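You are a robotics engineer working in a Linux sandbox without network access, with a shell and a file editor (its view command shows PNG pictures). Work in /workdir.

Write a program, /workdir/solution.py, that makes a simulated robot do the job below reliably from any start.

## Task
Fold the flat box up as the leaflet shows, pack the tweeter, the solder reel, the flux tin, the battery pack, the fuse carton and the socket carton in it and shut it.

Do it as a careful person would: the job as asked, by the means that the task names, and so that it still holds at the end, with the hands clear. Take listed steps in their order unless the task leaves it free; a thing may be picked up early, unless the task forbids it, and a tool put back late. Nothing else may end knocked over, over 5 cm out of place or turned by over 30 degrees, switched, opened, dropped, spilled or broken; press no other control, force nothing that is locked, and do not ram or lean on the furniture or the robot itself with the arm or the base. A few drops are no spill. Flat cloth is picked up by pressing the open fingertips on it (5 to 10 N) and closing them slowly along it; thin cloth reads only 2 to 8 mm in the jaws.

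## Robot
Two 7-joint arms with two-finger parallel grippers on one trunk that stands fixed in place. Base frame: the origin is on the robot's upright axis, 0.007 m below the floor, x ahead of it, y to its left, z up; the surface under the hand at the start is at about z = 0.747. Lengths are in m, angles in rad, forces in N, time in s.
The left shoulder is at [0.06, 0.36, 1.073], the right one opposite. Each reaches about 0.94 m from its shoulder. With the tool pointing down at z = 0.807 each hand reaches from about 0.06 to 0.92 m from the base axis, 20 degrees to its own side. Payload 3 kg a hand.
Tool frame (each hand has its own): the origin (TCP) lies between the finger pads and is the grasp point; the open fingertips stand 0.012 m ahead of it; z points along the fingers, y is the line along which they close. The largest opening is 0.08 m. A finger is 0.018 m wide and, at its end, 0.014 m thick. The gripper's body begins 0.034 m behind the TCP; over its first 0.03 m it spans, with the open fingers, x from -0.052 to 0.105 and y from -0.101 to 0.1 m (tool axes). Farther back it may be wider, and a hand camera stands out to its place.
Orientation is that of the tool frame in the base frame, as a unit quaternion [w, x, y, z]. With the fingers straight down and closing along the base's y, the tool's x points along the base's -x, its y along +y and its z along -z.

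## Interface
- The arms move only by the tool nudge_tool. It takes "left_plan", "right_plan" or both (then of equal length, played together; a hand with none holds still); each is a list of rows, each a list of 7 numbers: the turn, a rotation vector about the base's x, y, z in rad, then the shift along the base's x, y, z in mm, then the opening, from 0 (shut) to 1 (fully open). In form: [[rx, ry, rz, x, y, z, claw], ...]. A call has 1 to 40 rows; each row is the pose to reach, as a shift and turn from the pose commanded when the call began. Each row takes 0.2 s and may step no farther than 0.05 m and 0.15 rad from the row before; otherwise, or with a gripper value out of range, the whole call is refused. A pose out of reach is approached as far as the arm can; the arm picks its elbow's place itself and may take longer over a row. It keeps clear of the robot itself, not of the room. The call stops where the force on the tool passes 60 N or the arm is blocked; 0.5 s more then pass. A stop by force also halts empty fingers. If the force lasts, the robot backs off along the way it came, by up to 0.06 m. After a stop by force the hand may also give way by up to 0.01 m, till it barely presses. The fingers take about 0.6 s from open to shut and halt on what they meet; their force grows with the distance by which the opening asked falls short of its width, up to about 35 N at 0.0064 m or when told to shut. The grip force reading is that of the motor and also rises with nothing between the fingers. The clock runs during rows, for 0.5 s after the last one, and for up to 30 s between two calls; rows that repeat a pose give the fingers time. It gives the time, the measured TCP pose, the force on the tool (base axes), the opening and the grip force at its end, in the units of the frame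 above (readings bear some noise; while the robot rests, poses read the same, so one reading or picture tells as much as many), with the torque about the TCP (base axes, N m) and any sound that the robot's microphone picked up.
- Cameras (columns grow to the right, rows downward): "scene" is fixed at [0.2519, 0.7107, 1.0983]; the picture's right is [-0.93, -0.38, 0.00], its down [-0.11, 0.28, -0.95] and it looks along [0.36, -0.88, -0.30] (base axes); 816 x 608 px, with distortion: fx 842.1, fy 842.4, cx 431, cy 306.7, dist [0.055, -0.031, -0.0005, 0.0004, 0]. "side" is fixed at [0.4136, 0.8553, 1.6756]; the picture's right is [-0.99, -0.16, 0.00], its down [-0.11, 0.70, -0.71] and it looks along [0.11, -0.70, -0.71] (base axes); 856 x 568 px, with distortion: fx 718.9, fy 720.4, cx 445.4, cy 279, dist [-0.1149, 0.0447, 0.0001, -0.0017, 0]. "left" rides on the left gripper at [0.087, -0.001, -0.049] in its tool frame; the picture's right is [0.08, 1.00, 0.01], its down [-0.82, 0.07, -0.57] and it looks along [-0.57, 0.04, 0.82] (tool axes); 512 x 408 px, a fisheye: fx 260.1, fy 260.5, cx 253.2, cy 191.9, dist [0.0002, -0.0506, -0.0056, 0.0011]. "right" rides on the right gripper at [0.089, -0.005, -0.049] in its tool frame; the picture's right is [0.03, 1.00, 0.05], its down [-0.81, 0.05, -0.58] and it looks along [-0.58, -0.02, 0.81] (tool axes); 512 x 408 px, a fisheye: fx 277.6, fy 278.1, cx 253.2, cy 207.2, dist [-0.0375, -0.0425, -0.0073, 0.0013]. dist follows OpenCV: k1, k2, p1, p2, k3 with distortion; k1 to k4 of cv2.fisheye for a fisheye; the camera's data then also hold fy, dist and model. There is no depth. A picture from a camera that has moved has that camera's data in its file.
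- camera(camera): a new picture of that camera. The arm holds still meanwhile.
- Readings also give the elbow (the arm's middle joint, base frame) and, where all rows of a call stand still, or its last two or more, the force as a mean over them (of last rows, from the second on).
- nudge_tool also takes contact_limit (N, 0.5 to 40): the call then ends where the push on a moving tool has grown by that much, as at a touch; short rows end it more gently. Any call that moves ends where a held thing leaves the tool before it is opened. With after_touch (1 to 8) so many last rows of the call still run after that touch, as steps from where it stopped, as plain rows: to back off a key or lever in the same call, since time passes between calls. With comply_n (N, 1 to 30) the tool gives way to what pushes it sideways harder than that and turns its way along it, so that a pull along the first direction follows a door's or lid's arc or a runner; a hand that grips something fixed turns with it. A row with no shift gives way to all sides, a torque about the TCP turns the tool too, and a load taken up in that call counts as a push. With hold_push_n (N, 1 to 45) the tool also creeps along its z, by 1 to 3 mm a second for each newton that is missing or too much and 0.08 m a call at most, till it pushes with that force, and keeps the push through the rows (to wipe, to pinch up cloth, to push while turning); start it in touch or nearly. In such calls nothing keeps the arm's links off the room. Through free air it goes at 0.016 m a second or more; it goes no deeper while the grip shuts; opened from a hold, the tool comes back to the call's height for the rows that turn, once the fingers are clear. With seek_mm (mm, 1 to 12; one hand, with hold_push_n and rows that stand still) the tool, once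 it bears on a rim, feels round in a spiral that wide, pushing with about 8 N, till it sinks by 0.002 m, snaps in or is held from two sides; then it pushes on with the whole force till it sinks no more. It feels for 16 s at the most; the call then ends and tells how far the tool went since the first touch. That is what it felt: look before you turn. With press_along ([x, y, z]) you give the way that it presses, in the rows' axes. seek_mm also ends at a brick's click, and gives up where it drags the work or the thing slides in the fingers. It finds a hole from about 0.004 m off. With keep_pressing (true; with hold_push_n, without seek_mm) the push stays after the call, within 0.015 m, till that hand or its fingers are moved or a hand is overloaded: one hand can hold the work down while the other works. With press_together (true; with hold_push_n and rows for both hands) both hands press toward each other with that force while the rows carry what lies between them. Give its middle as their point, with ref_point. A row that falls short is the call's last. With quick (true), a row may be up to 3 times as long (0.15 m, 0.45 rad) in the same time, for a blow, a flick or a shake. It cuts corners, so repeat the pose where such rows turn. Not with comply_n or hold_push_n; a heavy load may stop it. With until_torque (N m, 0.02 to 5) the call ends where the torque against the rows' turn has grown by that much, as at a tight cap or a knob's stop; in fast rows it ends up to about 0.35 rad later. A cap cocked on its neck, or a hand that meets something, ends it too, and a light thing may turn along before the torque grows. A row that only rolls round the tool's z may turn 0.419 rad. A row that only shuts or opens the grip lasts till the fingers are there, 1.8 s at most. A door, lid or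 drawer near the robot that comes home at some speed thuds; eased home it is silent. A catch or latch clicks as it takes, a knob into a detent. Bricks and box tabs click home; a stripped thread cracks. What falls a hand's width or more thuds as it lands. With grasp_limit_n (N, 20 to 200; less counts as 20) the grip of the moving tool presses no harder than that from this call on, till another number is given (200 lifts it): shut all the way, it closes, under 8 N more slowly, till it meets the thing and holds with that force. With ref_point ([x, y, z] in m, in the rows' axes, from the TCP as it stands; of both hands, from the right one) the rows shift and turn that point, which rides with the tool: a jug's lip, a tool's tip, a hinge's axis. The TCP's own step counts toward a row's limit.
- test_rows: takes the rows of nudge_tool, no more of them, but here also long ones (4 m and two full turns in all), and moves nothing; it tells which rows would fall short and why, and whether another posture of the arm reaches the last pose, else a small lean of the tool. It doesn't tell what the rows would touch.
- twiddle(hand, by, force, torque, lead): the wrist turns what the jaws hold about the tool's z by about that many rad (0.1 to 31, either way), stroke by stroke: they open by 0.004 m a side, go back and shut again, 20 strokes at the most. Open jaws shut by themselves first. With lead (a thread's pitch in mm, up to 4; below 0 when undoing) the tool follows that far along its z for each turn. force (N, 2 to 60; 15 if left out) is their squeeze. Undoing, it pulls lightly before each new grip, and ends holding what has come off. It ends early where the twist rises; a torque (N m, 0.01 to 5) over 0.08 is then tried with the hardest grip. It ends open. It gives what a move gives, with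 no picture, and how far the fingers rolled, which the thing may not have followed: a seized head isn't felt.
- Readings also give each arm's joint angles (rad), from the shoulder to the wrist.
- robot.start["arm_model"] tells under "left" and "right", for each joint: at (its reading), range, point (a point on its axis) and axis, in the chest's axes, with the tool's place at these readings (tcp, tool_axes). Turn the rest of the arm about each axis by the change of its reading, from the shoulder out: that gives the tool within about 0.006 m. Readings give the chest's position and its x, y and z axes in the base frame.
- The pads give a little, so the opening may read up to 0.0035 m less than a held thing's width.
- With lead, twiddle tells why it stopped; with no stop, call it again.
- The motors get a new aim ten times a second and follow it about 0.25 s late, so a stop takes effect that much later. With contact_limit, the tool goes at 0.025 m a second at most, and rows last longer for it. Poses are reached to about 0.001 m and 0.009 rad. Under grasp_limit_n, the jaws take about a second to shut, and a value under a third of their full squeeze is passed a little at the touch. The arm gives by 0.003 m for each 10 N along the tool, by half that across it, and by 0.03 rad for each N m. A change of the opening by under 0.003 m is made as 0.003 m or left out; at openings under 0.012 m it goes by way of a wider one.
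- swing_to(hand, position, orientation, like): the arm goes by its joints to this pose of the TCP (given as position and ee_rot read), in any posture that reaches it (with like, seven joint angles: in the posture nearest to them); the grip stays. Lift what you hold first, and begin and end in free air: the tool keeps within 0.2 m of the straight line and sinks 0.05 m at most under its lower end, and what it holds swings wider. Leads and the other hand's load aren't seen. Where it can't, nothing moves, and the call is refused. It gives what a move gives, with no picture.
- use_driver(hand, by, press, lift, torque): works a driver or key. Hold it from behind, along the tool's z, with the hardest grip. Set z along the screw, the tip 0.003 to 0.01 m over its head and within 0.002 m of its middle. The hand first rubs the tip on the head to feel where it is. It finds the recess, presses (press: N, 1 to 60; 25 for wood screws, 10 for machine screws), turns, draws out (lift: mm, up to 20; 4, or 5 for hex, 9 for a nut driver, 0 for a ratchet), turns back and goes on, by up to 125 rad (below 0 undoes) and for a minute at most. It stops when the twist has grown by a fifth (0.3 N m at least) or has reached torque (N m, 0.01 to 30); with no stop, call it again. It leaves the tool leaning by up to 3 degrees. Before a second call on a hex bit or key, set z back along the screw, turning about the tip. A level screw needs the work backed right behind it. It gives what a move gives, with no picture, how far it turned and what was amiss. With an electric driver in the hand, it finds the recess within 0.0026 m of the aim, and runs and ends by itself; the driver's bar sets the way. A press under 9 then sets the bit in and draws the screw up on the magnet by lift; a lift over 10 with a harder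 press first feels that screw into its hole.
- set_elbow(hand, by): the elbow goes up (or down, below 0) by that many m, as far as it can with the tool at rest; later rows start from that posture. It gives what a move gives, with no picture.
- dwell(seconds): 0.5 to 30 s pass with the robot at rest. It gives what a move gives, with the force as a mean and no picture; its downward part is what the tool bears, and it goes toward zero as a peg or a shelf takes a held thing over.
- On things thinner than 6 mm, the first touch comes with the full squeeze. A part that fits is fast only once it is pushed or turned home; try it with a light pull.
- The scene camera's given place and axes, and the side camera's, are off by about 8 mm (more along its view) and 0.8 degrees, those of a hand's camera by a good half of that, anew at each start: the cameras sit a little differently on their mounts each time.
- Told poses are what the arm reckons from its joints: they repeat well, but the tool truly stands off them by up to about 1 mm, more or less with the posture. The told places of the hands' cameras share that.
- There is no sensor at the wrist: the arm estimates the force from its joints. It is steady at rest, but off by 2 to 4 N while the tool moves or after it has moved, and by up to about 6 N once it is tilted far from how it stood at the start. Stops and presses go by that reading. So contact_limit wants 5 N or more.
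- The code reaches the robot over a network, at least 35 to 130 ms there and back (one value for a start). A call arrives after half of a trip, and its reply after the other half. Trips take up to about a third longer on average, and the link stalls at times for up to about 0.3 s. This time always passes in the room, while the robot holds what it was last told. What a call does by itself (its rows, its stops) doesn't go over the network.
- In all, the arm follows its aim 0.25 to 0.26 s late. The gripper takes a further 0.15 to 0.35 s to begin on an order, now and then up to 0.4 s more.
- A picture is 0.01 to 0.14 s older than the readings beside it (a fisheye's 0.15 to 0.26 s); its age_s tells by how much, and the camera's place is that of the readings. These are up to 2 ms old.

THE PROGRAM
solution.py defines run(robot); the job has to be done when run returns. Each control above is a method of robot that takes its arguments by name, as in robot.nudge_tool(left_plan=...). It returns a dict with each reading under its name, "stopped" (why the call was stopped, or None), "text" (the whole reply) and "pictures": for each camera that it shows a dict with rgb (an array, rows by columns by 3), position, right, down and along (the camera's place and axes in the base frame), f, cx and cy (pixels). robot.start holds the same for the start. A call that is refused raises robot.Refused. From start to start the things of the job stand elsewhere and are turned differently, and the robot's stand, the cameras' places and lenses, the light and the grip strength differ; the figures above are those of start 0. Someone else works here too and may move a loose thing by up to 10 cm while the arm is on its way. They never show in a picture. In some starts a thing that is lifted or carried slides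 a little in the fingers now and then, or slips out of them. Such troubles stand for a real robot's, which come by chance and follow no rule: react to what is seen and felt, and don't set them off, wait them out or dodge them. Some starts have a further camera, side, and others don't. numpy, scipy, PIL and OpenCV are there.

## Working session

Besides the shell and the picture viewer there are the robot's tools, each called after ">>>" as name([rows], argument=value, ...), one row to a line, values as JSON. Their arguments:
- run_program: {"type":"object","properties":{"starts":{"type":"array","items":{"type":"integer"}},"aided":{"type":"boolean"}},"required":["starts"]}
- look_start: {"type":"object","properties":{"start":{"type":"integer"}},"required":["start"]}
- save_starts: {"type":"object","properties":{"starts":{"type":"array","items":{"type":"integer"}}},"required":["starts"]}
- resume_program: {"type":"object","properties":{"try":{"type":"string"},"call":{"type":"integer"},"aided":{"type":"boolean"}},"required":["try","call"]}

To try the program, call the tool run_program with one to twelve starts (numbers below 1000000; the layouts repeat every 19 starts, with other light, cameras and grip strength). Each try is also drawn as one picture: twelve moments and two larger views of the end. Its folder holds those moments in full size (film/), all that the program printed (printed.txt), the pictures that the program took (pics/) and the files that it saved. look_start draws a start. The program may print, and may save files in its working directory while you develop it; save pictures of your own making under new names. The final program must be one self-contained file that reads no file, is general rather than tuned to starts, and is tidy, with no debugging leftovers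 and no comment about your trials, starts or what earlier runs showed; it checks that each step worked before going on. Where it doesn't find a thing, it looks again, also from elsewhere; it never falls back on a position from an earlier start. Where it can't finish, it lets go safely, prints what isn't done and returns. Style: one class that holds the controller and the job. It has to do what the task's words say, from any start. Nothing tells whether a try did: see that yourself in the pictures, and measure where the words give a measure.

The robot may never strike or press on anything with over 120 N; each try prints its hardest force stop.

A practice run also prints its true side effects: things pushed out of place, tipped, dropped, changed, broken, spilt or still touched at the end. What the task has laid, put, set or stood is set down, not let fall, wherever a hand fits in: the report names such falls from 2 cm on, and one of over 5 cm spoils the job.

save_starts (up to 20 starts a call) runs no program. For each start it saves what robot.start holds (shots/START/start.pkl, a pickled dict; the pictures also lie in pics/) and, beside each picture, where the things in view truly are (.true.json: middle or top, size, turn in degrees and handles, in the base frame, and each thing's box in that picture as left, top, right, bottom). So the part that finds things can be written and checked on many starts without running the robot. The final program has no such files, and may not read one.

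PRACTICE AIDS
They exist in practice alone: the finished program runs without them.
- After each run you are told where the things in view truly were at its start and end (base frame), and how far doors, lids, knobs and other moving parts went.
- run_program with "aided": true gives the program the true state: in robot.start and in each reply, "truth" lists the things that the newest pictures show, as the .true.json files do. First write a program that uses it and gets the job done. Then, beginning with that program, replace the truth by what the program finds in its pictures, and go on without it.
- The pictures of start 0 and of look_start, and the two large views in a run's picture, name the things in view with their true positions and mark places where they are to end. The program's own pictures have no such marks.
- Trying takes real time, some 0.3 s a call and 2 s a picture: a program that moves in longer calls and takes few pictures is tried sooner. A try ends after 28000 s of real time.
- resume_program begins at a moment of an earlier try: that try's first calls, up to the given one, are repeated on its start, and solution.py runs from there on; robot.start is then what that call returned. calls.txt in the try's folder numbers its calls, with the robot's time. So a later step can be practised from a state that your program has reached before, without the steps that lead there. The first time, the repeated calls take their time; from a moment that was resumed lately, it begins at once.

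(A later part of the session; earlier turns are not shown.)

>>> run_program(starts=[20900,21852,22810,23768,24701,25653,26605,27557,28509,29462,30414,31366])

```text
start 20900: the program ran to its end; ended at 2019 s after 1098 calls; force stops 1, the hardest at 60 N; side effects: none; picture: runs/158_start20900/film.png
truly, at the start (base frame, m): flat box middle [0.524, 0.015, 0.748], turned 165.0 degrees; tweeter middle [0.661, -0.309, 0.758], turned 138.0 degrees; flat box inside top [0.524, 0.013, 0.75], turned 165.0 degrees; solder reel middle [0.635, 0.259, 0.757], turned -100.0 degrees; flux tin middle [0.458, 0.216, 0.756], turned -141.0 degrees; battery pack middle [0.785, 0.122, 0.755], turned -19.0 degrees; fuse carton middle [0.508, -0.397, 0.755], turned 33.0 degrees; socket carton middle [0.581, -0.432, 0.757], turned 171.0 degrees; flat box wall top middle [0.558, 0.14, 0.748], turned to -0.0 degrees (shut 90.0, open 0.0); flat box inner wall middle [0.565, 0.165, 0.748], turned to 0.0 degrees (shut 90.0, open 0.0); flat box front wall middle [0.551, 0.116, 0.748], turned to -0.0 degrees (shut 90.0, open 0.0); flat box left lid wing middle [0.577, -0.213, 0.748], turned to 0.0 degrees (shut 90.0, open 0.0); flat box right front ear middle [0.437, 0.149, 0.748], turned to -0.0 degrees (shut 90.0, open 0.0); flat box lid flap middle [0.447, -0.273, 0.748], turned to 0.0 degrees (shut 90.0, open 0.0); flat box lid middle [0.472, -0.182, 0.748], turned to -0.0 degrees (shut 90.0, open 0.0); flat box left front ear middle [0.667, 0.087, 0.748], turned to -0.0 degrees (shut 90.0, open 0.0)
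truly, at the end (base frame, m): flat box middle [0.57, 0.055, 0.748], turned 178.0 degrees; tweeter middle [0.568, 0.007, 0.761], turned 137.0 degrees; flat box inside top [0.57, 0.053, 0.75], turned 178.0 degrees; solder reel middle [0.619, 0.014, 0.76], turned -128.0 degrees; flux tin middle [0.518, 0.017, 0.759], turned -91.0 degrees; battery pack middle [0.568, 0.077, 0.758], turned -1.0 degrees; fuse carton middle [0.512, 0.082, 0.758], turned -3.0 degrees; socket carton middle [0.627, 0.078, 0.76], turned 178.0 degrees; flat box lid middle [0.57, 0.048, 0.792], turned to 93.3 degrees (shut 90.0, open 0.0); flat box wall top middle [0.573, 0.134, 0.794], turned to 85.7 degrees (shut 90.0, open 0.0); flat box lid flap middle [0.573, 0.125, 0.773], turned to 86.4 degrees (shut 90.0, open 0.0); flat box inner wall middle [0.573, 0.13, 0.772], turned to 93.3 degrees (shut 90.0, open 0.0); flat box front wall middle [0.573, 0.137, 0.771], turned to 89.4 degrees (shut 90.0, open 0.0); flat box right lid wing middle [0.477, 0.054, 0.775], turned to 87.5 degrees (shut 90.0, open 0.0); flat box left lid wing middle [0.663, 0.047, 0.775], turned to 87.5 degrees (shut 90.0, open 0.0); flat box right front ear middle [0.505, 0.136, 0.771], turned to 89.6 degrees (shut 90.0, open 0.0)
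truly, parts that move: flat box wall top turns from 90 (shut) to 0 (open) degrees: -0 at the start, -0 to 98.9 on the way, 85.7 at the end; flat box inner wall turns from 90 (shut) to 0 (open) degrees: 0 at the start, 0 to 109.6 on the way, 93.3 at the end; flat box front wall turns from 90 (shut) to 0 (open) degrees: -0 at the start, -0 to 93.5 on the way, 89.4 at the end; flat box left lid wing turns from 90 (shut) to 0 (open) degrees: 0 at the start, 0 to 107 on the way, 87.5 at the end; flat box right front ear turns from 90 (shut) to 0 (open) degrees: -0 at the start, -11.4 to 140.5 on the way, 89.6 at the end; flat box lid flap turns from 90 (shut) to 0 (open) degrees: 0 at the start, 0 to 117.8 on the way, 86.4 at the end; flat box lid turns from 90 (shut) to 0 (open) degrees: -0 at the start, -0.1 to 93.3 on the way, 93.3 at the end; flat box left front ear turns from 90 (shut) to 0 (open) degrees: -0 at the start, -15.3 to 138.5 on the way, 89.6 at the end
Setback in folding the far side: stopped in row 4 (left hand): the force on the tool passed its limit at 60 N (the readings are from after the stop); the commanded pose is now the measured one
The box is folded, packed and shut.

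start 21852: the program ran to its end; ended at 2162 s after 1128 calls; force stops 0; side effects: none; picture: runs/158_start21852/film.png
truly, at the start (base frame, m): flat box middle [0.519, -0.024, 0.74], turned -169.0 degrees; tweeter middle [0.42, 0.284, 0.749], turned -144.0 degrees; flat box inside top [0.519, -0.025, 0.741], turned -169.0 degrees; solder reel middle [0.726, 0.275, 0.748], turned -28.0 degrees; flux tin middle [0.607, 0.236, 0.747], turned -136.0 degrees; battery pack middle [0.564, -0.469, 0.746], turned -157.0 degrees; fuse carton middle [0.742, -0.351, 0.747], turned 104.0 degrees; socket carton middle [0.7, -0.451, 0.748], turned 147.0 degrees; flat box inner wall middle [0.49, 0.129, 0.74], turned to 0.0 degrees (shut 90.0, open 0.0); flat box wall top middle [0.495, 0.104, 0.74], turned to -0.0 degrees (shut 90.0, open 0.0); flat box front wall middle [0.5, 0.079, 0.74], turned to -0.0 degrees (shut 90.0, open 0.0); flat box left front ear middle [0.616, 0.103, 0.74], turned to -0.0 degrees (shut 90.0, open 0.0); flat box lid flap middle [0.574, -0.316, 0.74], turned to 0.0 degrees (shut 90.0, open 0.0); flat box lid middle [0.557, -0.224, 0.74], turned to 0.0 degrees (shut 90.0, open 0.0); flat box right front ear middle [0.382, 0.059, 0.74], turned to -0.0 degrees (shut 90.0, open 0.0); flat box left lid wing middle [0.665, -0.206, 0.74], turned to 0.0 degrees (shut 90.0, open 0.0)
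truly, at the end (base frame, m): flat box middle [0.563, 0.054, 0.74], turned -178.0 degrees; tweeter middle [0.564, 0.011, 0.752], turned -101.0 degrees; flat box inside top [0.563, 0.053, 0.741], turned -178.0 degrees; solder reel middle [0.613, 0.016, 0.751], turned -51.0 degrees; flux tin middle [0.514, 0.01, 0.75], turned -58.0 degrees; battery pack middle [0.56, 0.075, 0.749], turned -178.0 degrees; fuse carton middle [0.505, 0.074, 0.75], turned -178.0 degrees; socket carton middle [0.618, 0.078, 0.751], turned -178.0 degrees; flat box lid middle [0.564, 0.047, 0.783], turned to 93.9 degrees (shut 90.0, open 0.0); flat box wall top middle [0.561, 0.133, 0.785], turned to 85.8 degrees (shut 90.0, open 0.0); flat box lid flap middle [0.561, 0.125, 0.764], turned to 85.7 degrees (shut 90.0, open 0.0); flat box inner wall middle [0.561, 0.129, 0.763], turned to 93.2 degrees (shut 90.0, open 0.0); flat box front wall middle [0.561, 0.136, 0.762], turned to 89.4 degrees (shut 90.0, open 0.0); flat box left lid wing middle [0.656, 0.053, 0.766], turned to 87.5 degrees (shut 90.0, open 0.0); flat box right lid wing middle [0.471, 0.047, 0.766], turned to 87.5 degrees (shut 90.0, open 0.0); flat box left front ear middle [0.629, 0.135, 0.763], turned to 89.6 degrees (shut 90.0, open 0.0)
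truly, parts that move: flat box inner wall turns from 90 (shut) to 0 (open) degrees: 0 at the start, 0 to 109.6 on the way, 93.2 at the end; flat box wall top turns from 90 (shut) to 0 (open) degrees: -0 at the start, -0 to 98.2 on the way, 85.8 at the end; flat box front wall turns from 90 (shut) to 0 (open) degrees: -0 at the start, -0 to 93.6 on the way, 89.4 at the end; flat box left front ear turns from 90 (shut) to 0 (open) degrees: -0 at the start, -15.1 to 141.1 on the way, 89.6 at the end; flat box lid flap turns from 90 (shut) to 0 (open) degrees: 0 at the start, 0 to 121.7 on the way, 85.7 at the end; flat box lid turns from 90 (shut) to 0 (open) degrees: 0 at the start, 0 to 93.9 on the way, 93.9 at the end; flat box right front ear turns from 90 (shut) to 0 (open) degrees: -0 at the start, -10.5 to 141.2 on the way, 89.6 at the end; flat box left lid wing turns from 90 (shut) to 0 (open) degrees: 0 at the start, 0 to 108.7 on the way, 87.5 at the end
Setback in packing the tweeter: the tweeter was missed
The box is folded, packed and shut.

start 22810: the program ran to its end; ended at 2129 s after 1168 calls; force stops 0; side effects: none; picture: runs/158_start22810/film.png
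truly, at the start (base frame, m): flat box middle [0.612, -0.056, 0.748], turned 171.0 degrees; tweeter middle [0.634, 0.293, 0.757], turned 157.0 degrees; flat box inside top [0.612, -0.058, 0.749], turned 171.0 degrees; solder reel middle [0.556, 0.183, 0.757], turned -155.0 degrees; flux tin middle [0.719, 0.245, 0.755], turned 31.0 degrees; battery pack middle [0.444, -0.16, 0.755], turned 101.0 degrees; fuse carton middle [0.495, -0.457, 0.755], turned 29.0 degrees; socket carton middle [0.757, -0.432, 0.756], turned -124.0 degrees; flat box lid flap middle [0.566, -0.35, 0.748], turned to 0.0 degrees (shut 90.0, open 0.0); flat box lid middle [0.581, -0.257, 0.748], turned to 0.0 degrees (shut 90.0, open 0.0); flat box left lid wing middle [0.688, -0.276, 0.748], turned to 0.0 degrees (shut 90.0, open 0.0); flat box right lid wing middle [0.472, -0.243, 0.748], turned to 0.0 degrees (shut 90.0, open 0.0); flat box right front ear middle [0.511, 0.068, 0.748], turned to -0.0 degrees (shut 90.0, open 0.0); flat box back wall middle [0.596, -0.159, 0.748], turned to -0.0 degrees (shut 90.0, open 0.0); flat box inner wall middle [0.636, 0.098, 0.748], turned to 0.0 degrees (shut 90.0, open 0.0); flat box wall top middle [0.632, 0.073, 0.748], turned to -0.0 degrees (shut 90.0, open 0.0)
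truly, at the end (base frame, m): flat box middle [0.567, 0.056, 0.748], turned 176.0 degrees; tweeter middle [0.566, 0.015, 0.76], turned 164.0 degrees; flat box inside top [0.567, 0.055, 0.749], turned 176.0 degrees; solder reel middle [0.613, 0.015, 0.76], turned 176.0 degrees; flux tin middle [0.514, 0.022, 0.758], turned 72.0 degrees; battery pack middle [0.565, 0.078, 0.758], turned -4.0 degrees; fuse carton middle [0.509, 0.084, 0.758], turned -4.0 degrees; socket carton middle [0.625, 0.078, 0.759], turned 176.0 degrees; flat box lid middle [0.566, 0.05, 0.792], turned to 92.9 degrees (shut 90.0, open 0.0); flat box wall top middle [0.572, 0.135, 0.793], turned to 86.3 degrees (shut 90.0, open 0.0); flat box lid flap middle [0.572, 0.127, 0.772], turned to 86.9 degrees (shut 90.0, open 0.0); flat box inner wall middle [0.572, 0.131, 0.771], turned to 92.8 degrees (shut 90.0, open 0.0); flat box front wall middle [0.572, 0.138, 0.771], turned to 89.3 degrees (shut 90.0, open 0.0); flat box left lid wing middle [0.659, 0.046, 0.774], turned to 87.5 degrees (shut 90.0, open 0.0); flat box left front ear middle [0.64, 0.13, 0.771], turned to 89.6 degrees (shut 90.0, open 0.0); flat box right lid wing middle [0.474, 0.059, 0.774], turned to 87.5 degrees (shut 90.0, open 0.0)
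truly, parts that move: flat box lid flap turns from 90 (shut) to 0 (open) degrees: 0 at the start, 0 to 121.9 on the way, 86.9 at the end; flat box lid turns from 90 (shut) to 0 (open) degrees: 0 at the start, 0 to 92.9 on the way, 92.9 at the end; flat box left lid wing turns from 90 (shut) to 0 (open) degrees: 0 at the start, 0 to 107 on the way, 87.5 at the end; flat box right lid wing turns from 90 (shut) to 0 (open) degrees: 0 at the start, 0 to 113.9 on the way, 87.5 at the end; flat box right front ear turns from 90 (shut) to 0 (open) degrees: -0 at the start, -11.5 to 140.5 on the way, 89.6 at the end; flat box back wall turns from 90 (shut) to 0 (open) degrees: -0 at the start, -0.1 to 90.6 on the way, 88.1 at the end; flat box inner wall turns from 90 (shut) to 0 (open) degrees: 0 at the start, 0 to 109.1 on the way, 92.8 at the end; flat box wall top turns from 90 (shut) to 0 (open) degrees: -0 at the start, -0.1 to 98.1 on the way, 86.3 at the end
Setback in moving the solder reel aside: the solder reel was missed
The box is folded, packed and shut.

start 23768: the program ran to its end; ended at 2257 s after 1222 calls; force stops 0; side effects: none; picture: runs/158_start23768/film.png
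truly, at the start (base frame, m): flat box middle [0.567, 0.058, 0.739], turned 137.0 degrees; tweeter middle [0.49, 0.313, 0.748], turned 67.0 degrees; flat box inside top [0.566, 0.057, 0.74], turned 137.0 degrees; solder reel middle [0.658, -0.327, 0.747], turned -33.0 degrees; flux tin middle [0.739, -0.335, 0.746], turned -22.0 degrees; battery pack middle [0.755, 0.306, 0.745], turned -126.0 degrees; fuse carton middle [0.659, 0.33, 0.746], turned 45.0 degrees; socket carton middle [0.495, -0.378, 0.748], turned 42.0 degrees; flat box left lid wing middle [0.507, -0.167, 0.739], turned to 0.0 degrees (shut 90.0, open 0.0); flat box left back ear middle [0.583, -0.099, 0.739], turned to 0.0 degrees (shut 90.0, open 0.0); flat box inner wall middle [0.673, 0.172, 0.739], turned to -0.0 degrees (shut 90.0, open 0.0); flat box wall top middle [0.656, 0.153, 0.739], turned to -0.0 degrees (shut 90.0, open 0.0); flat box front wall middle [0.638, 0.134, 0.739], turned to -0.0 degrees (shut 90.0, open 0.0); flat box lid middle [0.429, -0.091, 0.739], turned to -0.0 degrees (shut 90.0, open 0.0); flat box right front ear middle [0.552, 0.217, 0.739], turned to -0.0 degrees (shut 90.0, open 0.0); flat box back wall middle [0.496, -0.018, 0.739], turned to -0.0 degrees (shut 90.0, open 0.0)
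truly, at the end (base frame, m): flat box middle [0.555, 0.056, 0.739], turned -175.0 degrees; tweeter middle [0.561, 0.017, 0.751], turned 76.0 degrees; flat box inside top [0.555, 0.055, 0.74], turned -175.0 degrees; solder reel middle [0.606, 0.025, 0.75], turned -66.0 degrees; flux tin middle [0.508, 0.012, 0.749], turned 18.0 degrees; battery pack middle [0.551, 0.079, 0.748], turned -176.0 degrees; fuse carton middle [0.495, 0.074, 0.749], turned 5.0 degrees; socket carton middle [0.606, 0.084, 0.751], turned 5.0 degrees; flat box lid middle [0.555, 0.051, 0.782], turned to 92.5 degrees (shut 90.0, open 0.0); flat box wall top middle [0.548, 0.135, 0.784], turned to 87.6 degrees (shut 90.0, open 0.0); flat box lid flap middle [0.548, 0.127, 0.762], turned to 87.5 degrees (shut 90.0, open 0.0); flat box inner wall middle [0.548, 0.131, 0.762], turned to 91.5 degrees (shut 90.0, open 0.0); flat box front wall middle [0.547, 0.138, 0.761], turned to 89.3 degrees (shut 90.0, open 0.0); flat box left front ear middle [0.616, 0.141, 0.761], turned to 89.6 degrees (shut 90.0, open 0.0); flat box left lid wing middle [0.648, 0.061, 0.765], turned to 87.5 degrees (shut 90.0, open 0.0); flat box right front ear middle [0.48, 0.128, 0.761], turned to 89.6 degrees (shut 90.0, open 0.0)
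truly, parts that move: flat box left lid wing turns from 90 (shut) to 0 (open) degrees: 0 at the start, 0 to 103.8 on the way, 87.5 at the end; flat box left back ear turns from 90 (shut) to 0 (open) degrees: 0 at the start, -17.1 to 160 on the way, 92.7 at the end; flat box inner wall turns from 90 (shut) to 0 (open) degrees: -0 at the start, -0 to 109.3 on the way, 91.5 at the end; flat box wall top turns from 90 (shut) to 0 (open) degrees: -0 at the start, -0 to 97.8 on the way, 87.6 at the end; flat box front wall turns from 90 (shut) to 0 (open) degrees: -0 at the start, -0 to 93.3 on the way, 89.3 at the end; flat box lid turns from 90 (shut) to 0 (open) degrees: -0 at the start, -0.1 to 92.5 on the way, 92.5 at the end; flat box right front ear turns from 90 (shut) to 0 (open) degrees: -0 at the start, -11.1 to 137.4 on the way, 89.6 at the end; flat box back wall turns from 90 (shut) to 0 (open) degrees: -0 at the start, -0.1 to 90.6 on the way, 88.8 at the end
Setback in moving the box within reach: stopped in row 23 (right hand): the force on the tool changed by as much as was asked; the commanded pose now lies on the row's line, as far along as the tool got
The box is folded, packed and shut.

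start 24701: the program ran to its end; ended at 2045 s after 1194 calls; force stops 0; side effects: none; picture: runs/158_start24701/film.png
truly, at the start (base frame, m): flat box middle [0.558, 0.194, 0.75], turned 145.0 degrees; tweeter middle [0.531, -0.247, 0.758], turned -88.0 degrees; flat box inside top [0.557, 0.193, 0.751], turned 145.0 degrees; solder reel middle [0.562, 0.428, 0.758], turned -79.0 degrees; flux tin middle [0.453, -0.296, 0.757], turned -30.0 degrees; battery pack middle [0.378, 0.327, 0.756], turned 62.0 degrees; fuse carton middle [0.639, 0.432, 0.758], turned -68.0 degrees; socket carton middle [0.649, -0.369, 0.758], turned 143.0 degrees; flat box left lid wing middle [0.53, -0.037, 0.75], turned to 0.0 degrees (shut 90.0, open 0.0); flat box left back ear middle [0.597, 0.041, 0.75], turned to 0.0 degrees (shut 90.0, open 0.0); flat box right front ear middle [0.521, 0.35, 0.75], turned to -0.0 degrees (shut 90.0, open 0.0); flat box wall top middle [0.632, 0.301, 0.75], turned to -0.0 degrees (shut 90.0, open 0.0); flat box front wall middle [0.617, 0.28, 0.75], turned to -0.0 degrees (shut 90.0, open 0.0); flat box inner wall middle [0.646, 0.322, 0.75], turned to 0.0 degrees (shut 90.0, open 0.0); flat box lid middle [0.442, 0.027, 0.75], turned to -0.0 degrees (shut 90.0, open 0.0); flat box lid flap middle [0.388, -0.051, 0.75], turned to 0.0 degrees (shut 90.0, open 0.0)
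truly, at the end (base frame, m): flat box middle [0.562, 0.023, 0.75], turned -173.0 degrees; tweeter middle [0.568, -0.019, 0.761], turned -93.0 degrees; flat box inside top [0.562, 0.022, 0.751], turned -173.0 degrees; solder reel middle [0.616, -0.01, 0.761], turned -120.0 degrees; flux tin middle [0.516, -0.025, 0.76], turned -6.0 degrees; battery pack middle [0.556, 0.046, 0.759], turned 8.0 degrees; fuse carton middle [0.5, 0.04, 0.761], turned -172.0 degrees; socket carton middle [0.614, 0.053, 0.761], turned -174.0 degrees; flat box lid middle [0.563, 0.016, 0.801], turned to 88.5 degrees (shut 90.0, open 0.0); flat box lid flap middle [0.551, 0.106, 0.797], turned to 40.0 degrees (shut 90.0, open 0.0); flat box wall top middle [0.552, 0.101, 0.795], turned to 85.5 degrees (shut 90.0, open 0.0); flat box inner wall middle [0.552, 0.097, 0.773], turned to 93.6 degrees (shut 90.0, open 0.0); flat box front wall middle [0.552, 0.105, 0.772], turned to 89.4 degrees (shut 90.0, open 0.0); flat box right lid wing middle [0.47, 0.008, 0.784], turned to 87.3 degrees (shut 90.0, open 0.0); flat box left lid wing middle [0.654, 0.032, 0.784], turned to 87.2 degrees (shut 90.0, open 0.0); flat box right front ear middle [0.484, 0.093, 0.773], turned to 89.6 degrees (shut 90.0, open 0.0)
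truly, parts that move: flat box left lid wing turns from 90 (shut) to 0 (open) degrees: 0 at the start, 0 to 104.4 on the way, 87.2 at the end; flat box left back ear turns from 90 (shut) to 0 (open) degrees: 0 at the start, -14.9 to 158.4 on the way, 89.3 at the end; flat box right front ear turns from 90 (shut) to 0 (open) degrees: -0 at the start, -15.4 to 140.8 on the way, 89.6 at the end; flat box wall top turns from 90 (shut) to 0 (open) degrees: -0 at the start, -0 to 99 on the way, 85.5 at the end; flat box front wall turns from 90 (shut) to 0 (open) degrees: -0 at the start, -0 to 93.7 on the way, 89.4 at the end; flat box inner wall turns from 90 (shut) to 0 (open) degrees: 0 at the start, 0 to 110 on the way, 93.6 at the end; flat box lid turns from 90 (shut) to 0 (open) degrees: -0 at the start, -0 to 90.1 on the way, 88.5 at the end; flat box lid flap turns from 90 (shut) to 0 (open) degrees: 0 at the start, 0 to 120.8 on the way, 40 at the end
Carrying the tweeter: stopped in row 6 (right hand): the force on the tool changed by as much as was asked; the commanded pose now lies on the row's line, as far along as the tool got
The box is folded, packed and shut.

start 25653: the program ran to its end; ended at 3626 s after 1989 calls; force stops 0; side effects: none; picture: runs/158_start25653/film.png
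truly, at the start (base frame, m): flat box middle [0.514, 0.082, 0.746], turned 175.0 degrees; tweeter middle [0.592, 0.393, 0.756], turned -35.0 degrees; flat box inside top [0.514, 0.08, 0.748], turned 175.0 degrees; solder reel middle [0.49, 0.442, 0.755], turned 116.0 degrees; flux tin middle [0.684, -0.208, 0.753], turned 71.0 degrees; battery pack middle [0.442, 0.356, 0.753], turned 163.0 degrees; fuse carton middle [0.537, -0.282, 0.754], turned 49.0 degrees; socket carton middle [0.517, -0.361, 0.755], turned 120.0 degrees; flat box lid flap middle [0.488, -0.215, 0.746], turned to 0.0 degrees (shut 90.0, open 0.0); flat box lid middle [0.496, -0.121, 0.746], turned to 0.0 degrees (shut 90.0, open 0.0); flat box left lid wing middle [0.605, -0.133, 0.746], turned to 0.0 degrees (shut 90.0, open 0.0); flat box inner wall middle [0.528, 0.237, 0.746], turned to 0.0 degrees (shut 90.0, open 0.0); flat box wall top middle [0.526, 0.211, 0.746], turned to -0.0 degrees (shut 90.0, open 0.0); flat box front wall middle [0.524, 0.186, 0.746], turned to -0.0 degrees (shut 90.0, open 0.0); flat box back wall middle [0.505, -0.022, 0.746], turned to -0.0 degrees (shut 90.0, open 0.0); flat box right lid wing middle [0.387, -0.114, 0.746], turned to 0.0 degrees (shut 90.0, open 0.0)
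truly, at the end (base frame, m): flat box middle [0.547, 0.055, 0.746], turned -176.0 degrees; flat box inside top [0.547, 0.054, 0.748], turned -176.0 degrees; solder reel middle [0.599, 0.022, 0.758], turned 74.0 degrees; battery pack middle [0.546, 0.08, 0.756], turned -176.0 degrees; flat box lid middle [0.548, 0.05, 0.79], turned to 92.2 degrees (shut 90.0, open 0.0); flat box wall top middle [0.542, 0.134, 0.792], turned to 88.0 degrees (shut 90.0, open 0.0); flat box lid flap middle [0.543, 0.126, 0.77], turned to 87.9 degrees (shut 90.0, open 0.0); flat box inner wall middle [0.542, 0.13, 0.77], turned to 91.1 degrees (shut 90.0, open 0.0); flat box front wall middle [0.542, 0.137, 0.769], turned to 89.3 degrees (shut 90.0, open 0.0); flat box left lid wing middle [0.64, 0.059, 0.772], turned to 87.5 degrees (shut 90.0, open 0.0); flat box left front ear middle [0.61, 0.138, 0.769], turned to 89.6 degrees (shut 90.0, open 0.0); flat box right lid wing middle [0.455, 0.046, 0.772], turned to 87.5 degrees (shut 90.0, open 0.0); flat box right front ear middle [0.474, 0.129, 0.769], turned to 89.6 degrees (shut 90.0, open 0.0); flat box left side middle [0.644, 0.062, 0.769], turned to 89.3 degrees (shut 90.0, open 0.0); flat box right side middle [0.451, 0.049, 0.769], turned to 89.3 degrees (shut 90.0, open 0.0); flat box back wall middle [0.553, -0.026, 0.769], turned to 89.1 degrees (shut 90.0, open 0.0)
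truly, parts that move: flat box lid flap turns from 90 (shut) to 0 (open) degrees: 0 at the start, 0 to 122.5 on the way, 87.9 at the end; flat box lid turns from 90 (shut) to 0 (open) degrees: 0 at the start, -0.1 to 92.2 on the way, 92.2 at the end; flat box left lid wing turns from 90 (shut) to 0 (open) degrees: 0 at the start, 0 to 105.5 on the way, 87.5 at the end; flat box inner wall turns from 90 (shut) to 0 (open) degrees: 0 at the start, 0 to 109.4 on the way, 91.1 at the end; flat box wall top turns from 90 (shut) to 0 (open) degrees: -0 at the start, -0 to 98.6 on the way, 88 at the end; flat box front wall turns from 90 (shut) to 0 (open) degrees: -0 at the start, -0 to 93.3 on the way, 89.3 at the end; flat box back wall turns from 90 (shut) to 0 (open) degrees: -0 at the start, -0 to 90.6 on the way, 89.1 at the end; flat box right lid wing turns from 90 (shut) to 0 (open) degrees: 0 at the start, 0 to 111.1 on the way, 87.5 at the end
The box is folded, packed and shut.

start 26605: the program ran to its end; ended at 1068 s after 632 calls; force stops 0; side effects: none; picture: runs/158_start26605/film.png
truly, at the start (base frame, m): flat box middle [0.532, 0.061, 0.736], turned -176.0 degrees; tweeter middle [0.587, 0.359, 0.745], turned 160.0 degrees; flat box inside top [0.532, 0.059, 0.738], turned -176.0 degrees; solder reel middle [0.679, -0.215, 0.745], turned 140.0 degrees; flux tin middle [0.504, 0.292, 0.744], turned -41.0 degrees; battery pack middle [0.394, -0.275, 0.742], turned -67.0 degrees; fuse carton middle [0.61, 0.291, 0.744], turned -178.0 degrees; socket carton middle [0.552, -0.312, 0.744], turned 127.0 degrees; flat box lid flap middle [0.553, -0.236, 0.736], turned to 0.0 degrees (shut 90.0, open 0.0); flat box inner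 wall middle [0.521, 0.216, 0.736], turned to 0.0 degrees (shut 90.0, open 0.0); flat box wall top middle [0.523, 0.191, 0.736], turned to -0.0 degrees (shut 90.0, open 0.0); flat box lid middle [0.546, -0.142, 0.736], turned to 0.0 degrees (shut 90.0, open 0.0); flat box front wall middle [0.525, 0.165, 0.736], turned to -0.0 degrees (shut 90.0, open 0.0); flat box right lid wing middle [0.437, -0.152, 0.736], turned to 0.0 degrees (shut 90.0, open 0.0); flat box left front ear middle [0.643, 0.176, 0.736], turned to -0.0 degrees (shut 90.0, open 0.0); flat box left lid wing middle [0.655, -0.137, 0.736], turned to 0.0 degrees (shut 90.0, open 0.0)
truly, at the end (base frame, m): flat box middle [0.356, 0.02, 0.736], turned -176.0 degrees; tweeter middle [0.587, 0.359, 0.745], turned 160.0 degrees; flat box inside top [0.356, 0.019, 0.738], turned -176.0 degrees; solder reel middle [0.678, -0.302, 0.745], turned 128.0 degrees; flux tin middle [0.533, 0.345, 0.744], turned -41.0 degrees; battery pack middle [0.479, -0.392, 0.742], turned -4.0 degrees; fuse carton middle [0.61, 0.291, 0.744], turned -178.0 degrees; socket carton middle [0.566, -0.36, 0.744], turned 180.0 degrees; flat box right side middle [0.237, 0.011, 0.741], turned to 11.9 degrees (shut 90.0, open 0.0); flat box left side middle [0.468, 0.029, 0.753], turned to 46.7 degrees (shut 90.0, open 0.0); flat box right front ear middle [0.229, 0.118, 0.741], turned to -0.2 degrees (shut 90.0, open 0.0); flat box front wall middle [0.348, 0.124, 0.736], turned to 0.0 degrees (shut 90.0, open 0.0); flat box left back ear middle [0.475, -0.074, 0.752], turned to 0.1 degrees (shut 90.0, open 0.0); flat box right back ear middle [0.246, -0.092, 0.741], turned to 0.1 degrees (shut 90.0, open 0.0); flat box wall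 top middle [0.346, 0.15, 0.736], turned to 0.0 degrees (shut 90.0, open 0.0); flat box left front ear middle [0.459, 0.136, 0.753], turned to 0.1 degrees (shut 90.0, open 0.0)
truly, parts that move: flat box lid flap turns from 90 (shut) to 0 (open) degrees: 0 at the start, 0 to 0 on the way, -0 at the end; flat box inner wall turns from 90 (shut) to 0 (open) degrees: 0 at the start, 0 to 0 on the way, -0 at the end; flat box wall top turns from 90 (shut) to 0 (open) degrees: -0 at the start, -0 to -0 on the way, 0 at the end; flat box lid turns from 90 (shut) to 0 (open) degrees: 0 at the start, 0 to 0.2 on the way, 0 at the end; flat box front wall turns from 90 (shut) to 0 (open) degrees: -0 at the start, -0 to 0.1 on the way, 0 at the end; flat box right lid wing turns from 90 (shut) to 0 (open) degrees: 0 at the start, 0 to 0 on the way, 0 at the end; flat box left front ear turns from 90 (shut) to 0 (open) degrees: -0 at the start, -0 to 0.1 on the way, 0.1 at the end; flat box left lid wing turns from 90 (shut) to 0 (open) degrees: 0 at the start, 0 to 0 on the way, 0 at the end
Carrying the solder reel: stopped in row 5 (right hand): the held thing left the tool; the commanded pose is now the measured one
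Setback in moving the flux tin aside: stopped in row 5 (left hand): the force on the tool changed by as much as was asked; the commanded pose now lies on the row's line, as far along as the tool got
Gave up setting the sides upright. Not done: setting the sides upright, folding the near front ear, folding the far front ear, locking the front wall, folding the near back ear, folding the far back ear, raising the back wall, laying out the lid, folding the near wing, folding the far wing, folding the flap, packing the parts, moving the box back, shutting the lid

start 27557: the program ran to its end; ended at 2712 s after 1509 calls; force stops 1, the hardest at 62 N; side effects: none; picture: runs/158_start27557/film.png
truly, at the start (base frame, m): flat box middle [0.509, 0.093, 0.742], turned 161.0 degrees; tweeter middle [0.615, 0.296, 0.752], turned 128.0 degrees; flat box inside top [0.509, 0.092, 0.744], turned 161.0 degrees; solder reel middle [0.612, -0.34, 0.751], turned 142.0 degrees; flux tin middle [0.407, 0.281, 0.749], turned -135.0 degrees; battery pack middle [0.527, -0.405, 0.749], turned 36.0 degrees; fuse carton middle [0.494, -0.336, 0.75], turned -43.0 degrees; socket carton middle [0.591, 0.402, 0.751], turned -24.0 degrees; flat box inner wall middle [0.56, 0.24, 0.742], turned to 0.0 degrees (shut 90.0, open 0.0); flat box wall top middle [0.552, 0.216, 0.742], turned to -0.0 degrees (shut 90.0, open 0.0); flat box front wall middle [0.544, 0.192, 0.742], turned to -0.0 degrees (shut 90.0, open 0.0); flat box lid flap middle [0.411, -0.188, 0.742], turned to 0.0 degrees (shut 90.0, open 0.0); flat box right front ear middle [0.432, 0.233, 0.742], turned to -0.0 degrees (shut 90.0, open 0.0); flat box left lid wing middle [0.544, -0.138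, 0.742], turned to 0.0 degrees (shut 90.0, open 0.0); flat box lid middle [0.442, -0.099, 0.742], turned to -0.0 degrees (shut 90.0, open 0.0); flat box left front ear middle [0.657, 0.155, 0.742], turned to -0.0 degrees (shut 90.0, open 0.0)
truly, at the end (base frame, m): flat box middle [0.534, 0.055, 0.742], turned -179.0 degrees; tweeter middle [0.534, 0.012, 0.755], turned 137.0 degrees; flat box inside top [0.534, 0.053, 0.744], turned -179.0 degrees; solder reel middle [0.583, 0.018, 0.754], turned 108.0 degrees; flux tin middle [0.484, 0.013, 0.752], turned -91.0 degrees; battery pack middle [0.53, 0.078, 0.752], turned 0.0 degrees; fuse carton middle [0.474, 0.077, 0.753], turned 1.0 degrees; socket carton middle [0.59, 0.076, 0.754], turned -179.0 degrees; flat box lid middle [0.534, 0.05, 0.787], turned to 89.6 degrees (shut 90.0, open 0.0); flat box wall top middle [0.533, 0.133, 0.787], turned to 86.2 degrees (shut 90.0, open 0.0); flat box lid flap middle [0.533, 0.126, 0.769], turned to 90.7 degrees (shut 90.0, open 0.0); flat box inner wall middle [0.533, 0.129, 0.766], turned to 92.8 degrees (shut 90.0, open 0.0); flat box front wall middle [0.533, 0.137, 0.765], turned to 89.3 degrees (shut 90.0, open 0.0); flat box right lid wing middle [0.441, 0.052, 0.77], turned to 87.5 degrees (shut 90.0, open 0.0); flat box left lid wing middle [0.627, 0.054, 0.77], turned to 87.5 degrees (shut 90.0, open 0.0); flat box left front ear middle [0.601, 0.134, 0.765], turned to 89.6 degrees (shut 90.0, open 0.0)
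truly, parts that move: flat box inner wall turns from 90 (shut) to 0 (open) degrees: 0 at the start, 0 to 110.9 on the way, 92.8 at the end; flat box wall top turns from 90 (shut) to 0 (open) degrees: -0 at the start, -0 to 98.5 on the way, 86.2 at the end; flat box front wall turns from 90 (shut) to 0 (open) degrees: -0 at the start, -0 to 93.6 on the way, 89.3 at the end; flat box lid flap turns from 90 (shut) to 0 (open) degrees: 0 at the start, 0 to 123.4 on the way, 90.7 at the end; flat box right front ear turns from 90 (shut) to 0 (open) degrees: -0 at the start, -18.6 to 139.9 on the way, 89.6 at the end; flat box left lid wing turns from 90 (shut) to 0 (open) degrees: 0 at the start, 0 to 104.2 on the way, 87.5 at the end; flat box lid turns from 90 (shut) to 0 (open) degrees: -0 at the start, -0 to 89.6 on the way, 89.6 at the end; flat box left front ear turns from 90 (shut) to 0 (open) degrees: -0 at the start, -17.5 to 138.5 on the way, 89.6 at the end
Setback in folding the near side: stopped in row 1 (right hand): the force on the tool passed its limit at 62 N (the readings are from after the stop); the commanded pose is now the measured one
The box is folded, packed and shut.

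start 28509: the program ran to its end; ended at 3951 s after 2127 calls; force stops 0; side effects: none; picture: runs/158_start28509/film.png
truly, at the start (base frame, m): flat box middle [0.527, 0.016, 0.74], turned -160.0 degrees; tweeter middle [0.583, 0.394, 0.749], turned 91.0 degrees; flat box inside top [0.528, 0.015, 0.741], turned -160.0 degrees; solder reel middle [0.446, 0.217, 0.747], turned -84.0 degrees; flux tin middle [0.429, -0.255, 0.748], turned -14.0 degrees; battery pack middle [0.397, 0.442, 0.746], turned -158.0 degrees; fuse carton middle [0.635, -0.397, 0.747], turned -1.0 degrees; socket carton middle [0.513, -0.426, 0.747], turned 159.0 degrees; flat box inner wall middle [0.474, 0.162, 0.74], turned to 0.0 degrees (shut 90.0, open 0.0); flat box wall top middle [0.483, 0.139, 0.74], turned to -0.0 degrees (shut 90.0, open 0.0); flat box front wall middle [0.492, 0.114, 0.74], turned to -0.0 degrees (shut 90.0, open 0.0); flat box left front ear middle [0.603, 0.157, 0.74], turned to -0.0 degrees (shut 90.0, open 0.0); flat box right front ear middle [0.379, 0.076, 0.74], turned to -0.0 degrees (shut 90.0, open 0.0); flat box right lid wing middle [0.494, -0.215, 0.74], turned to 0.0 degrees (shut 90.0, open 0.0); flat box left side middle [0.639, 0.057, 0.74], turned to 0.0 degrees (shut 90.0, open 0.0); flat box right back ear middle [0.45, -0.122, 0.74], turned to 0.0 degrees (shut 90.0, open 0.0)
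truly, at the end (base frame, m): flat box middle [0.527, 0.056, 0.74], turned -178.0 degrees; tweeter middle [0.53, 0.015, 0.752], turned 92.0 degrees; flat box inside top [0.527, 0.054, 0.741], turned -178.0 degrees; solder reel middle [0.58, 0.015, 0.75], turned -88.0 degrees; flux tin middle [0.479, 0.013, 0.751], turned 11.0 degrees; battery pack middle [0.527, 0.073, 0.749], turned -179.0 degrees; fuse carton middle [0.467, 0.074, 0.75], turned 2.0 degrees; socket carton middle [0.587, 0.075, 0.75], turned 1.0 degrees; flat box lid middle [0.527, 0.049, 0.783], turned to 93.5 degrees (shut 90.0, open 0.0); flat box wall top middle [0.524, 0.135, 0.785], turned to 85.0 degrees (shut 90.0, open 0.0); flat box lid flap middle [0.524, 0.126, 0.763], turned to 86.2 degrees (shut 90.0, open 0.0); flat box inner wall middle [0.524, 0.131, 0.763], turned to 94.0 degrees (shut 90.0, open 0.0); flat box front wall middle [0.524, 0.138, 0.762], turned to 89.4 degrees (shut 90.0, open 0.0); flat box left lid wing middle [0.62, 0.055, 0.766], turned to 87.5 degrees (shut 90.0, open 0.0); flat box left front ear middle [0.592, 0.137, 0.762], turned to 89.6 degrees (shut 90.0, open 0.0); flat box right lid wing middle [0.434, 0.049, 0.766], turned to 87.5 degrees (shut 90.0, open 0.0)
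truly, parts that move: flat box inner wall turns from 90 (shut) to 0 (open) degrees: 0 at the start, 0 to 109.3 on the way, 94 at the end; flat box wall top turns from 90 (shut) to 0 (open) degrees: -0 at the start, -0 to 98.7 on the way, 85 at the end; flat box front wall turns from 90 (shut) to 0 (open) degrees: -0 at the start, -0 to 93.8 on the way, 89.4 at the end; flat box left front ear turns from 90 (shut) to 0 (open) degrees: -0 at the start, -7.5 to 138 on the way, 89.6 at the end; flat box right front ear turns from 90 (shut) to 0 (open) degrees: -0 at the start, -6.5 to 141 on the way, 89.6 at the end; flat box right lid wing turns from 90 (shut) to 0 (open) degrees: 0 at the start, 0 to 117.8 on the way, 87.5 at the end; flat box left side turns from 90 (shut) to 0 (open) degrees: 0 at the start, 0 to 140.8 on the way, 89.4 at the end; flat box right back ear turns from 90 (shut) to 0 (open) degrees: 0 at the start, -6.6 to 159.9 on the way, 92.3 at the end
Carrying the solder reel: stopped in row 6 (left hand): the force on the tool changed by as much as was asked; the commanded pose now lies on the row's line, as far along as the tool got
The box is folded, packed and shut.

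start 29462: the program ran to its end; ended at 2696 s after 1453 calls; force stops 0; side effects: none; picture: runs/158_start29462/film.png
truly, at the start (base frame, m): flat box middle [0.527, -0.051, 0.741], turned 174.0 degrees; tweeter middle [0.691, -0.343, 0.75], turned 4.0 degrees; flat box inside top [0.526, -0.052, 0.742], turned 174.0 degrees; solder reel middle [0.399, -0.42, 0.749], turned -60.0 degrees; flux tin middle [0.443, 0.271, 0.749], turned -109.0 degrees; battery pack middle [0.52, -0.442, 0.748], turned -2.0 degrees; fuse carton middle [0.712, 0.135, 0.748], turned 166.0 degrees; socket carton middle [0.501, 0.164, 0.749], turned -160.0 degrees; flat box lid flap middle [0.495, -0.347, 0.741], turned to 0.0 degrees (shut 90.0, open 0.0); flat box inner wall middle [0.543, 0.104, 0.741], turned to 0.0 degrees (shut 90.0, open 0.0); flat box wall top middle [0.54, 0.079, 0.741], turned to -0.0 degrees (shut 90.0, open 0.0); flat box front wall middle [0.538, 0.053, 0.741], turned to -0.0 degrees (shut 90.0, open 0.0); flat box lid middle [0.505, -0.253, 0.741], turned to 0.0 degrees (shut 90.0, open 0.0); flat box right front ear middle [0.42, 0.068, 0.741], turned to -0.0 degrees (shut 90.0, open 0.0); flat box left lid wing middle [0.613, -0.267, 0.741], turned to 0.0 degrees (shut 90.0, open 0.0); flat box right lid wing middle [0.396, -0.244, 0.741], turned to 0.0 degrees (shut 90.0, open 0.0)
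truly, at the end (base frame, m): flat box middle [0.527, 0.054, 0.741], turned 180.0 degrees; tweeter middle [0.526, 0.013, 0.753], turned 4.0 degrees; flat box inside top [0.527, 0.053, 0.742], turned 180.0 degrees; solder reel middle [0.576, 0.018, 0.752], turned -85.0 degrees; flux tin middle [0.477, 0.016, 0.752], turned -63.0 degrees; battery pack middle [0.524, 0.077, 0.751], turned 0.0 degrees; socket carton middle [0.584, 0.078, 0.752], turned 179.0 degrees; flat box lid middle [0.527, 0.047, 0.785], turned to 92.9 degrees (shut 90.0, open 0.0); flat box wall top middle [0.527, 0.133, 0.786], turned to 87.3 degrees (shut 90.0, open 0.0); flat box lid flap middle [0.527, 0.125, 0.766], turned to 86.7 degrees (shut 90.0, open 0.0); flat box inner wall middle [0.527, 0.129, 0.764], turned to 91.8 degrees (shut 90.0, open 0.0); flat box front wall middle [0.528, 0.136, 0.763], turned to 89.3 degrees (shut 90.0, open 0.0); flat box left lid wing middle [0.62, 0.05, 0.768], turned to 87.5 degrees (shut 90.0, open 0.0); flat box right lid wing middle [0.435, 0.051, 0.768], turned to 87.5 degrees (shut 90.0, open 0.0); flat box left front ear middle [0.596, 0.133, 0.764], turned to 89.6 degrees (shut 90.0, open 0.0); flat box right front ear middle [0.459, 0.133, 0.764], turned to 89.6 degrees (shut 90.0, open 0.0)
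truly, parts that move: flat box lid flap turns from 90 (shut) to 0 (open) degrees: 0 at the start, 0 to 119.3 on the way, 86.7 at the end; flat box inner wall turns from 90 (shut) to 0 (open) degrees: 0 at the start, 0 to 108.8 on the way, 91.8 at the end; flat box wall top turns from 90 (shut) to 0 (open) degrees: -0 at the start, -0.1 to 98.5 on the way, 87.3 at the end; flat box front wall turns from 90 (shut) to 0 (open) degrees: -0 at the start, -0 to 93.4 on the way, 89.3 at the end; flat box lid turns from 90 (shut) to 0 (open) degrees: 0 at the start, -0.3 to 92.9 on the way, 92.9 at the end; flat box right front ear turns from 90 (shut) to 0 (open) degrees: -0 at the start, -21 to 139.2 on the way, 89.6 at the end; flat box left lid wing turns from 90 (shut) to 0 (open) degrees: 0 at the start, 0 to 106.7 on the way, 87.5 at the end; flat box right lid wing turns from 90 (shut) to 0 (open) degrees: 0 at the start, 0 to 110.6 on the way, 87.5 at the end
The box is folded, packed and shut.

start 30414: the program ran to its end; ended at 2096 s after 1118 calls; force stops 0; side effects: none; picture: runs/158_start30414/film.png
truly, at the start (base frame, m): flat box middle [0.672, -0.007, 0.744], turned -180.0 degrees; tweeter middle [0.489, 0.066, 0.753], turned 110.0 degrees; flat box inside top [0.672, -0.009, 0.745], turned -180.0 degrees; solder reel middle [0.523, -0.246, 0.751], turned -41.0 degrees; flux tin middle [0.526, -0.443, 0.751], turned 130.0 degrees; battery pack middle [0.677, 0.277, 0.75], turned 32.0 degrees; fuse carton middle [0.585, 0.302, 0.751], turned -143.0 degrees; socket carton middle [0.793, -0.331, 0.752], turned -46.0 degrees; flat box right front ear middle [0.553, 0.099, 0.744], turned to -0.0 degrees (shut 90.0,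 open 0.0); flat box inner wall middle [0.672, 0.149, 0.744], turned to 0.0 degrees (shut 90.0, open 0.0); flat box wall top middle [0.672, 0.123, 0.744], turned to -0.0 degrees (shut 90.0, open 0.0); flat box right side middle [0.553, -0.007, 0.744], turned to 0.0 degrees (shut 90.0, open 0.0); flat box front wall middle [0.672, 0.097, 0.744], turned to -0.0 degrees (shut 90.0, open 0.0); flat box right lid wing middle [0.564, -0.214, 0.744], turned to 0.0 degrees (shut 90.0, open 0.0); flat box lid middle [0.673, -0.21, 0.744], turned to 0.0 degrees (shut 90.0, open 0.0); flat box lid flap middle [0.674, -0.305, 0.744], turned to 0.0 degrees (shut 90.0, open 0.0)
truly, at the end (base frame, m): flat box middle [0.565, 0.044, 0.744], turned -177.0 degrees; tweeter middle [0.568, 0.003, 0.756], turned 146.0 degrees; flat box inside top [0.565, 0.043, 0.745], turned -177.0 degrees; flux tin middle [0.516, 0.001, 0.754], turned 179.0 degrees; battery pack middle [0.562, 0.068, 0.753], turned 1.0 degrees; fuse carton middle [0.505, 0.066, 0.754], turned -177.0 degrees; socket carton middle [0.619, 0.071, 0.755], turned 2.0 degrees; flat box lid middle [0.565, 0.037, 0.788], turned to 93.5 degrees (shut 90.0, open 0.0); flat box wall top middle [0.561, 0.123, 0.789], turned to 86.5 degrees (shut 90.0, open 0.0); flat box lid flap middle [0.561, 0.114, 0.769], turned to 86.1 degrees (shut 90.0, open 0.0); flat box inner wall middle [0.561, 0.119, 0.767], turned to 92.5 degrees (shut 90.0, open 0.0); flat box front wall middle [0.561, 0.126, 0.766], turned to 89.3 degrees (shut 90.0, open 0.0); flat box left lid wing middle [0.658, 0.044, 0.77], turned to 87.5 degrees (shut 90.0, open 0.0); flat box right lid wing middle [0.472, 0.036, 0.77], turned to 87.5 degrees (shut 90.0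, open 0.0); flat box left front ear middle [0.629, 0.126, 0.766], turned to 89.6 degrees (shut 90.0, open 0.0); flat box right front ear middle [0.493, 0.12, 0.766], turned to 89.6 degrees (shut 90.0, open 0.0)
truly, parts that move: flat box right front ear turns from 90 (shut) to 0 (open) degrees: -0 at the start, -16.6 to 138.7 on the way, 89.6 at the end; flat box inner wall turns from 90 (shut) to 0 (open) degrees: 0 at the start, 0 to 109.4 on the way, 92.5 at the end; flat box wall top turns from 90 (shut) to 0 (open) degrees: -0 at the start, -0.1 to 98.9 on the way, 86.5 at the end; flat box right side turns from 90 (shut) to 0 (open) degrees: 0 at the start, 0 to 143.9 on the way, 89.3 at the end; flat box front wall turns from 90 (shut) to 0 (open) degrees: -0 at the start, -0 to 93.5 on the way, 89.3 at the end; flat box right lid wing turns from 90 (shut) to 0 (open) degrees: 0 at the start, 0 to 117 on the way, 87.5 at the end; flat box lid turns from 90 (shut) to 0 (open) degrees: 0 at the start, 0 to 93.5 on the way, 93.5 at the end; flat box lid flap turns from 90 (shut) to 0 (open) degrees: 0 at the start, 0 to 123.5 on the way, 86.1 at the end
The box is folded, packed and shut.

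start 31366: the program ran to its end; ended at 2492 s after 1308 calls; force stops 0; side effects: none; picture: runs/158_start31366/film.png
truly, at the start (base frame, m): flat box middle [0.563, 0.021, 0.742], turned -173.0 degrees; tweeter middle [0.629, -0.315, 0.752], turned 96.0 degrees; flat box inside top [0.563, 0.02, 0.743], turned -173.0 degrees; solder reel middle [0.476, 0.327, 0.75], turned 78.0 degrees; flux tin middle [0.56, -0.401, 0.749], turned 67.0 degrees; battery pack middle [0.646, -0.414, 0.748], turned -15.0 degrees; fuse carton middle [0.582, 0.405, 0.749], turned 172.0 degrees; socket carton middle [0.407, 0.272, 0.75], turned -101.0 degrees; flat box lid flap middle [0.598, -0.274, 0.742], turned to 0.0 degrees (shut 90.0, open 0.0); flat box lid middle [0.587, -0.18, 0.742], turned to 0.0 degrees (shut 90.0, open 0.0); flat box right lid wing middle [0.479, -0.196, 0.742], turned to 0.0 degrees (shut 90.0, open 0.0); flat box inner wall middle [0.545, 0.176, 0.742], turned to 0.0 degrees (shut 90.0, open 0.0); flat box wall top middle [0.548, 0.151, 0.742], turned to -0.0 degrees (shut 90.0, open 0.0); flat box left front ear middle [0.669, 0.141, 0.742], turned to -0.0 degrees (shut 90.0, open 0.0); flat box front wall middle [0.551, 0.125, 0.742], turned to -0.0 degrees (shut 90.0, open 0.0); flat box left lid wing middle [0.696, -0.171, 0.742], turned to 0.0 degrees (shut 90.0, open 0.0)
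truly, at the end (base frame, m): flat box middle [0.546, 0.054, 0.742], turned -175.0 degrees; tweeter middle [0.551, 0.011, 0.755], turned 97.0 degrees; flat box inside top [0.547, 0.053, 0.743], turned -175.0 degrees; solder reel middle [0.599, 0.02, 0.753], turned 49.0 degrees; flux tin middle [0.501, 0.009, 0.752], turned 107.0 degrees; battery pack middle [0.545, 0.077, 0.751], turned 6.0 degrees; fuse carton middle [0.489, 0.073, 0.752], turned -175.0 degrees; socket carton middle [0.6, 0.082, 0.753], turned 5.0 degrees; flat box lid middle [0.547, 0.047, 0.786], turned to 93.7 degrees (shut 90.0, open 0.0); flat box wall top middle [0.54, 0.133, 0.787], turned to 85.5 degrees (shut 90.0, open 0.0); flat box lid flap middle [0.54, 0.124, 0.766], turned to 85.9 degrees (shut 90.0, open 0.0); flat box inner wall middle [0.54, 0.129, 0.765], turned to 93.5 degrees (shut 90.0, open 0.0); flat box front wall middle [0.539, 0.136, 0.764], turned to 89.4 degrees (shut 90.0, open 0.0); flat box left lid wing middle [0.639, 0.058, 0.768], turned to 87.5 degrees (shut 90.0, open 0.0); flat box right lid wing middle [0.454, 0.042, 0.768], turned to 87.5 degrees (shut 90.0, open 0.0); flat box left front ear middle [0.608, 0.138, 0.765], turned to 89.6 degrees (shut 90.0, open 0.0)
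truly, parts that move: flat box lid flap turns from 90 (shut) to 0 (open) degrees: 0 at the start, 0 to 122.6 on the way, 85.9 at the end; flat box lid turns from 90 (shut) to 0 (open) degrees: 0 at the start, 0 to 93.7 on the way, 93.7 at the end; flat box right lid wing turns from 90 (shut) to 0 (open) degrees: 0 at the start, 0 to 114.9 on the way, 87.5 at the end; flat box inner wall turns from 90 (shut) to 0 (open) degrees: 0 at the start, 0 to 109.6 on the way, 93.5 at the end; flat box wall top turns from 90 (shut) to 0 (open) degrees: -0 at the start, -0 to 99.1 on the way, 85.5 at the end; flat box left front ear turns from 90 (shut) to 0 (open) degrees: -0 at the start, -15.3 to 138.4 on the way, 89.6 at the end; flat box front wall turns from 90 (shut) to 0 (open) degrees: -0 at the start, -0 to 93.7 on the way, 89.4 at the end; flat box left lid wing turns from 90 (shut) to 0 (open) degrees: 0 at the start, 0 to 105.5 on the way, 87.5 at the end
The box is folded, packed and shut.
```

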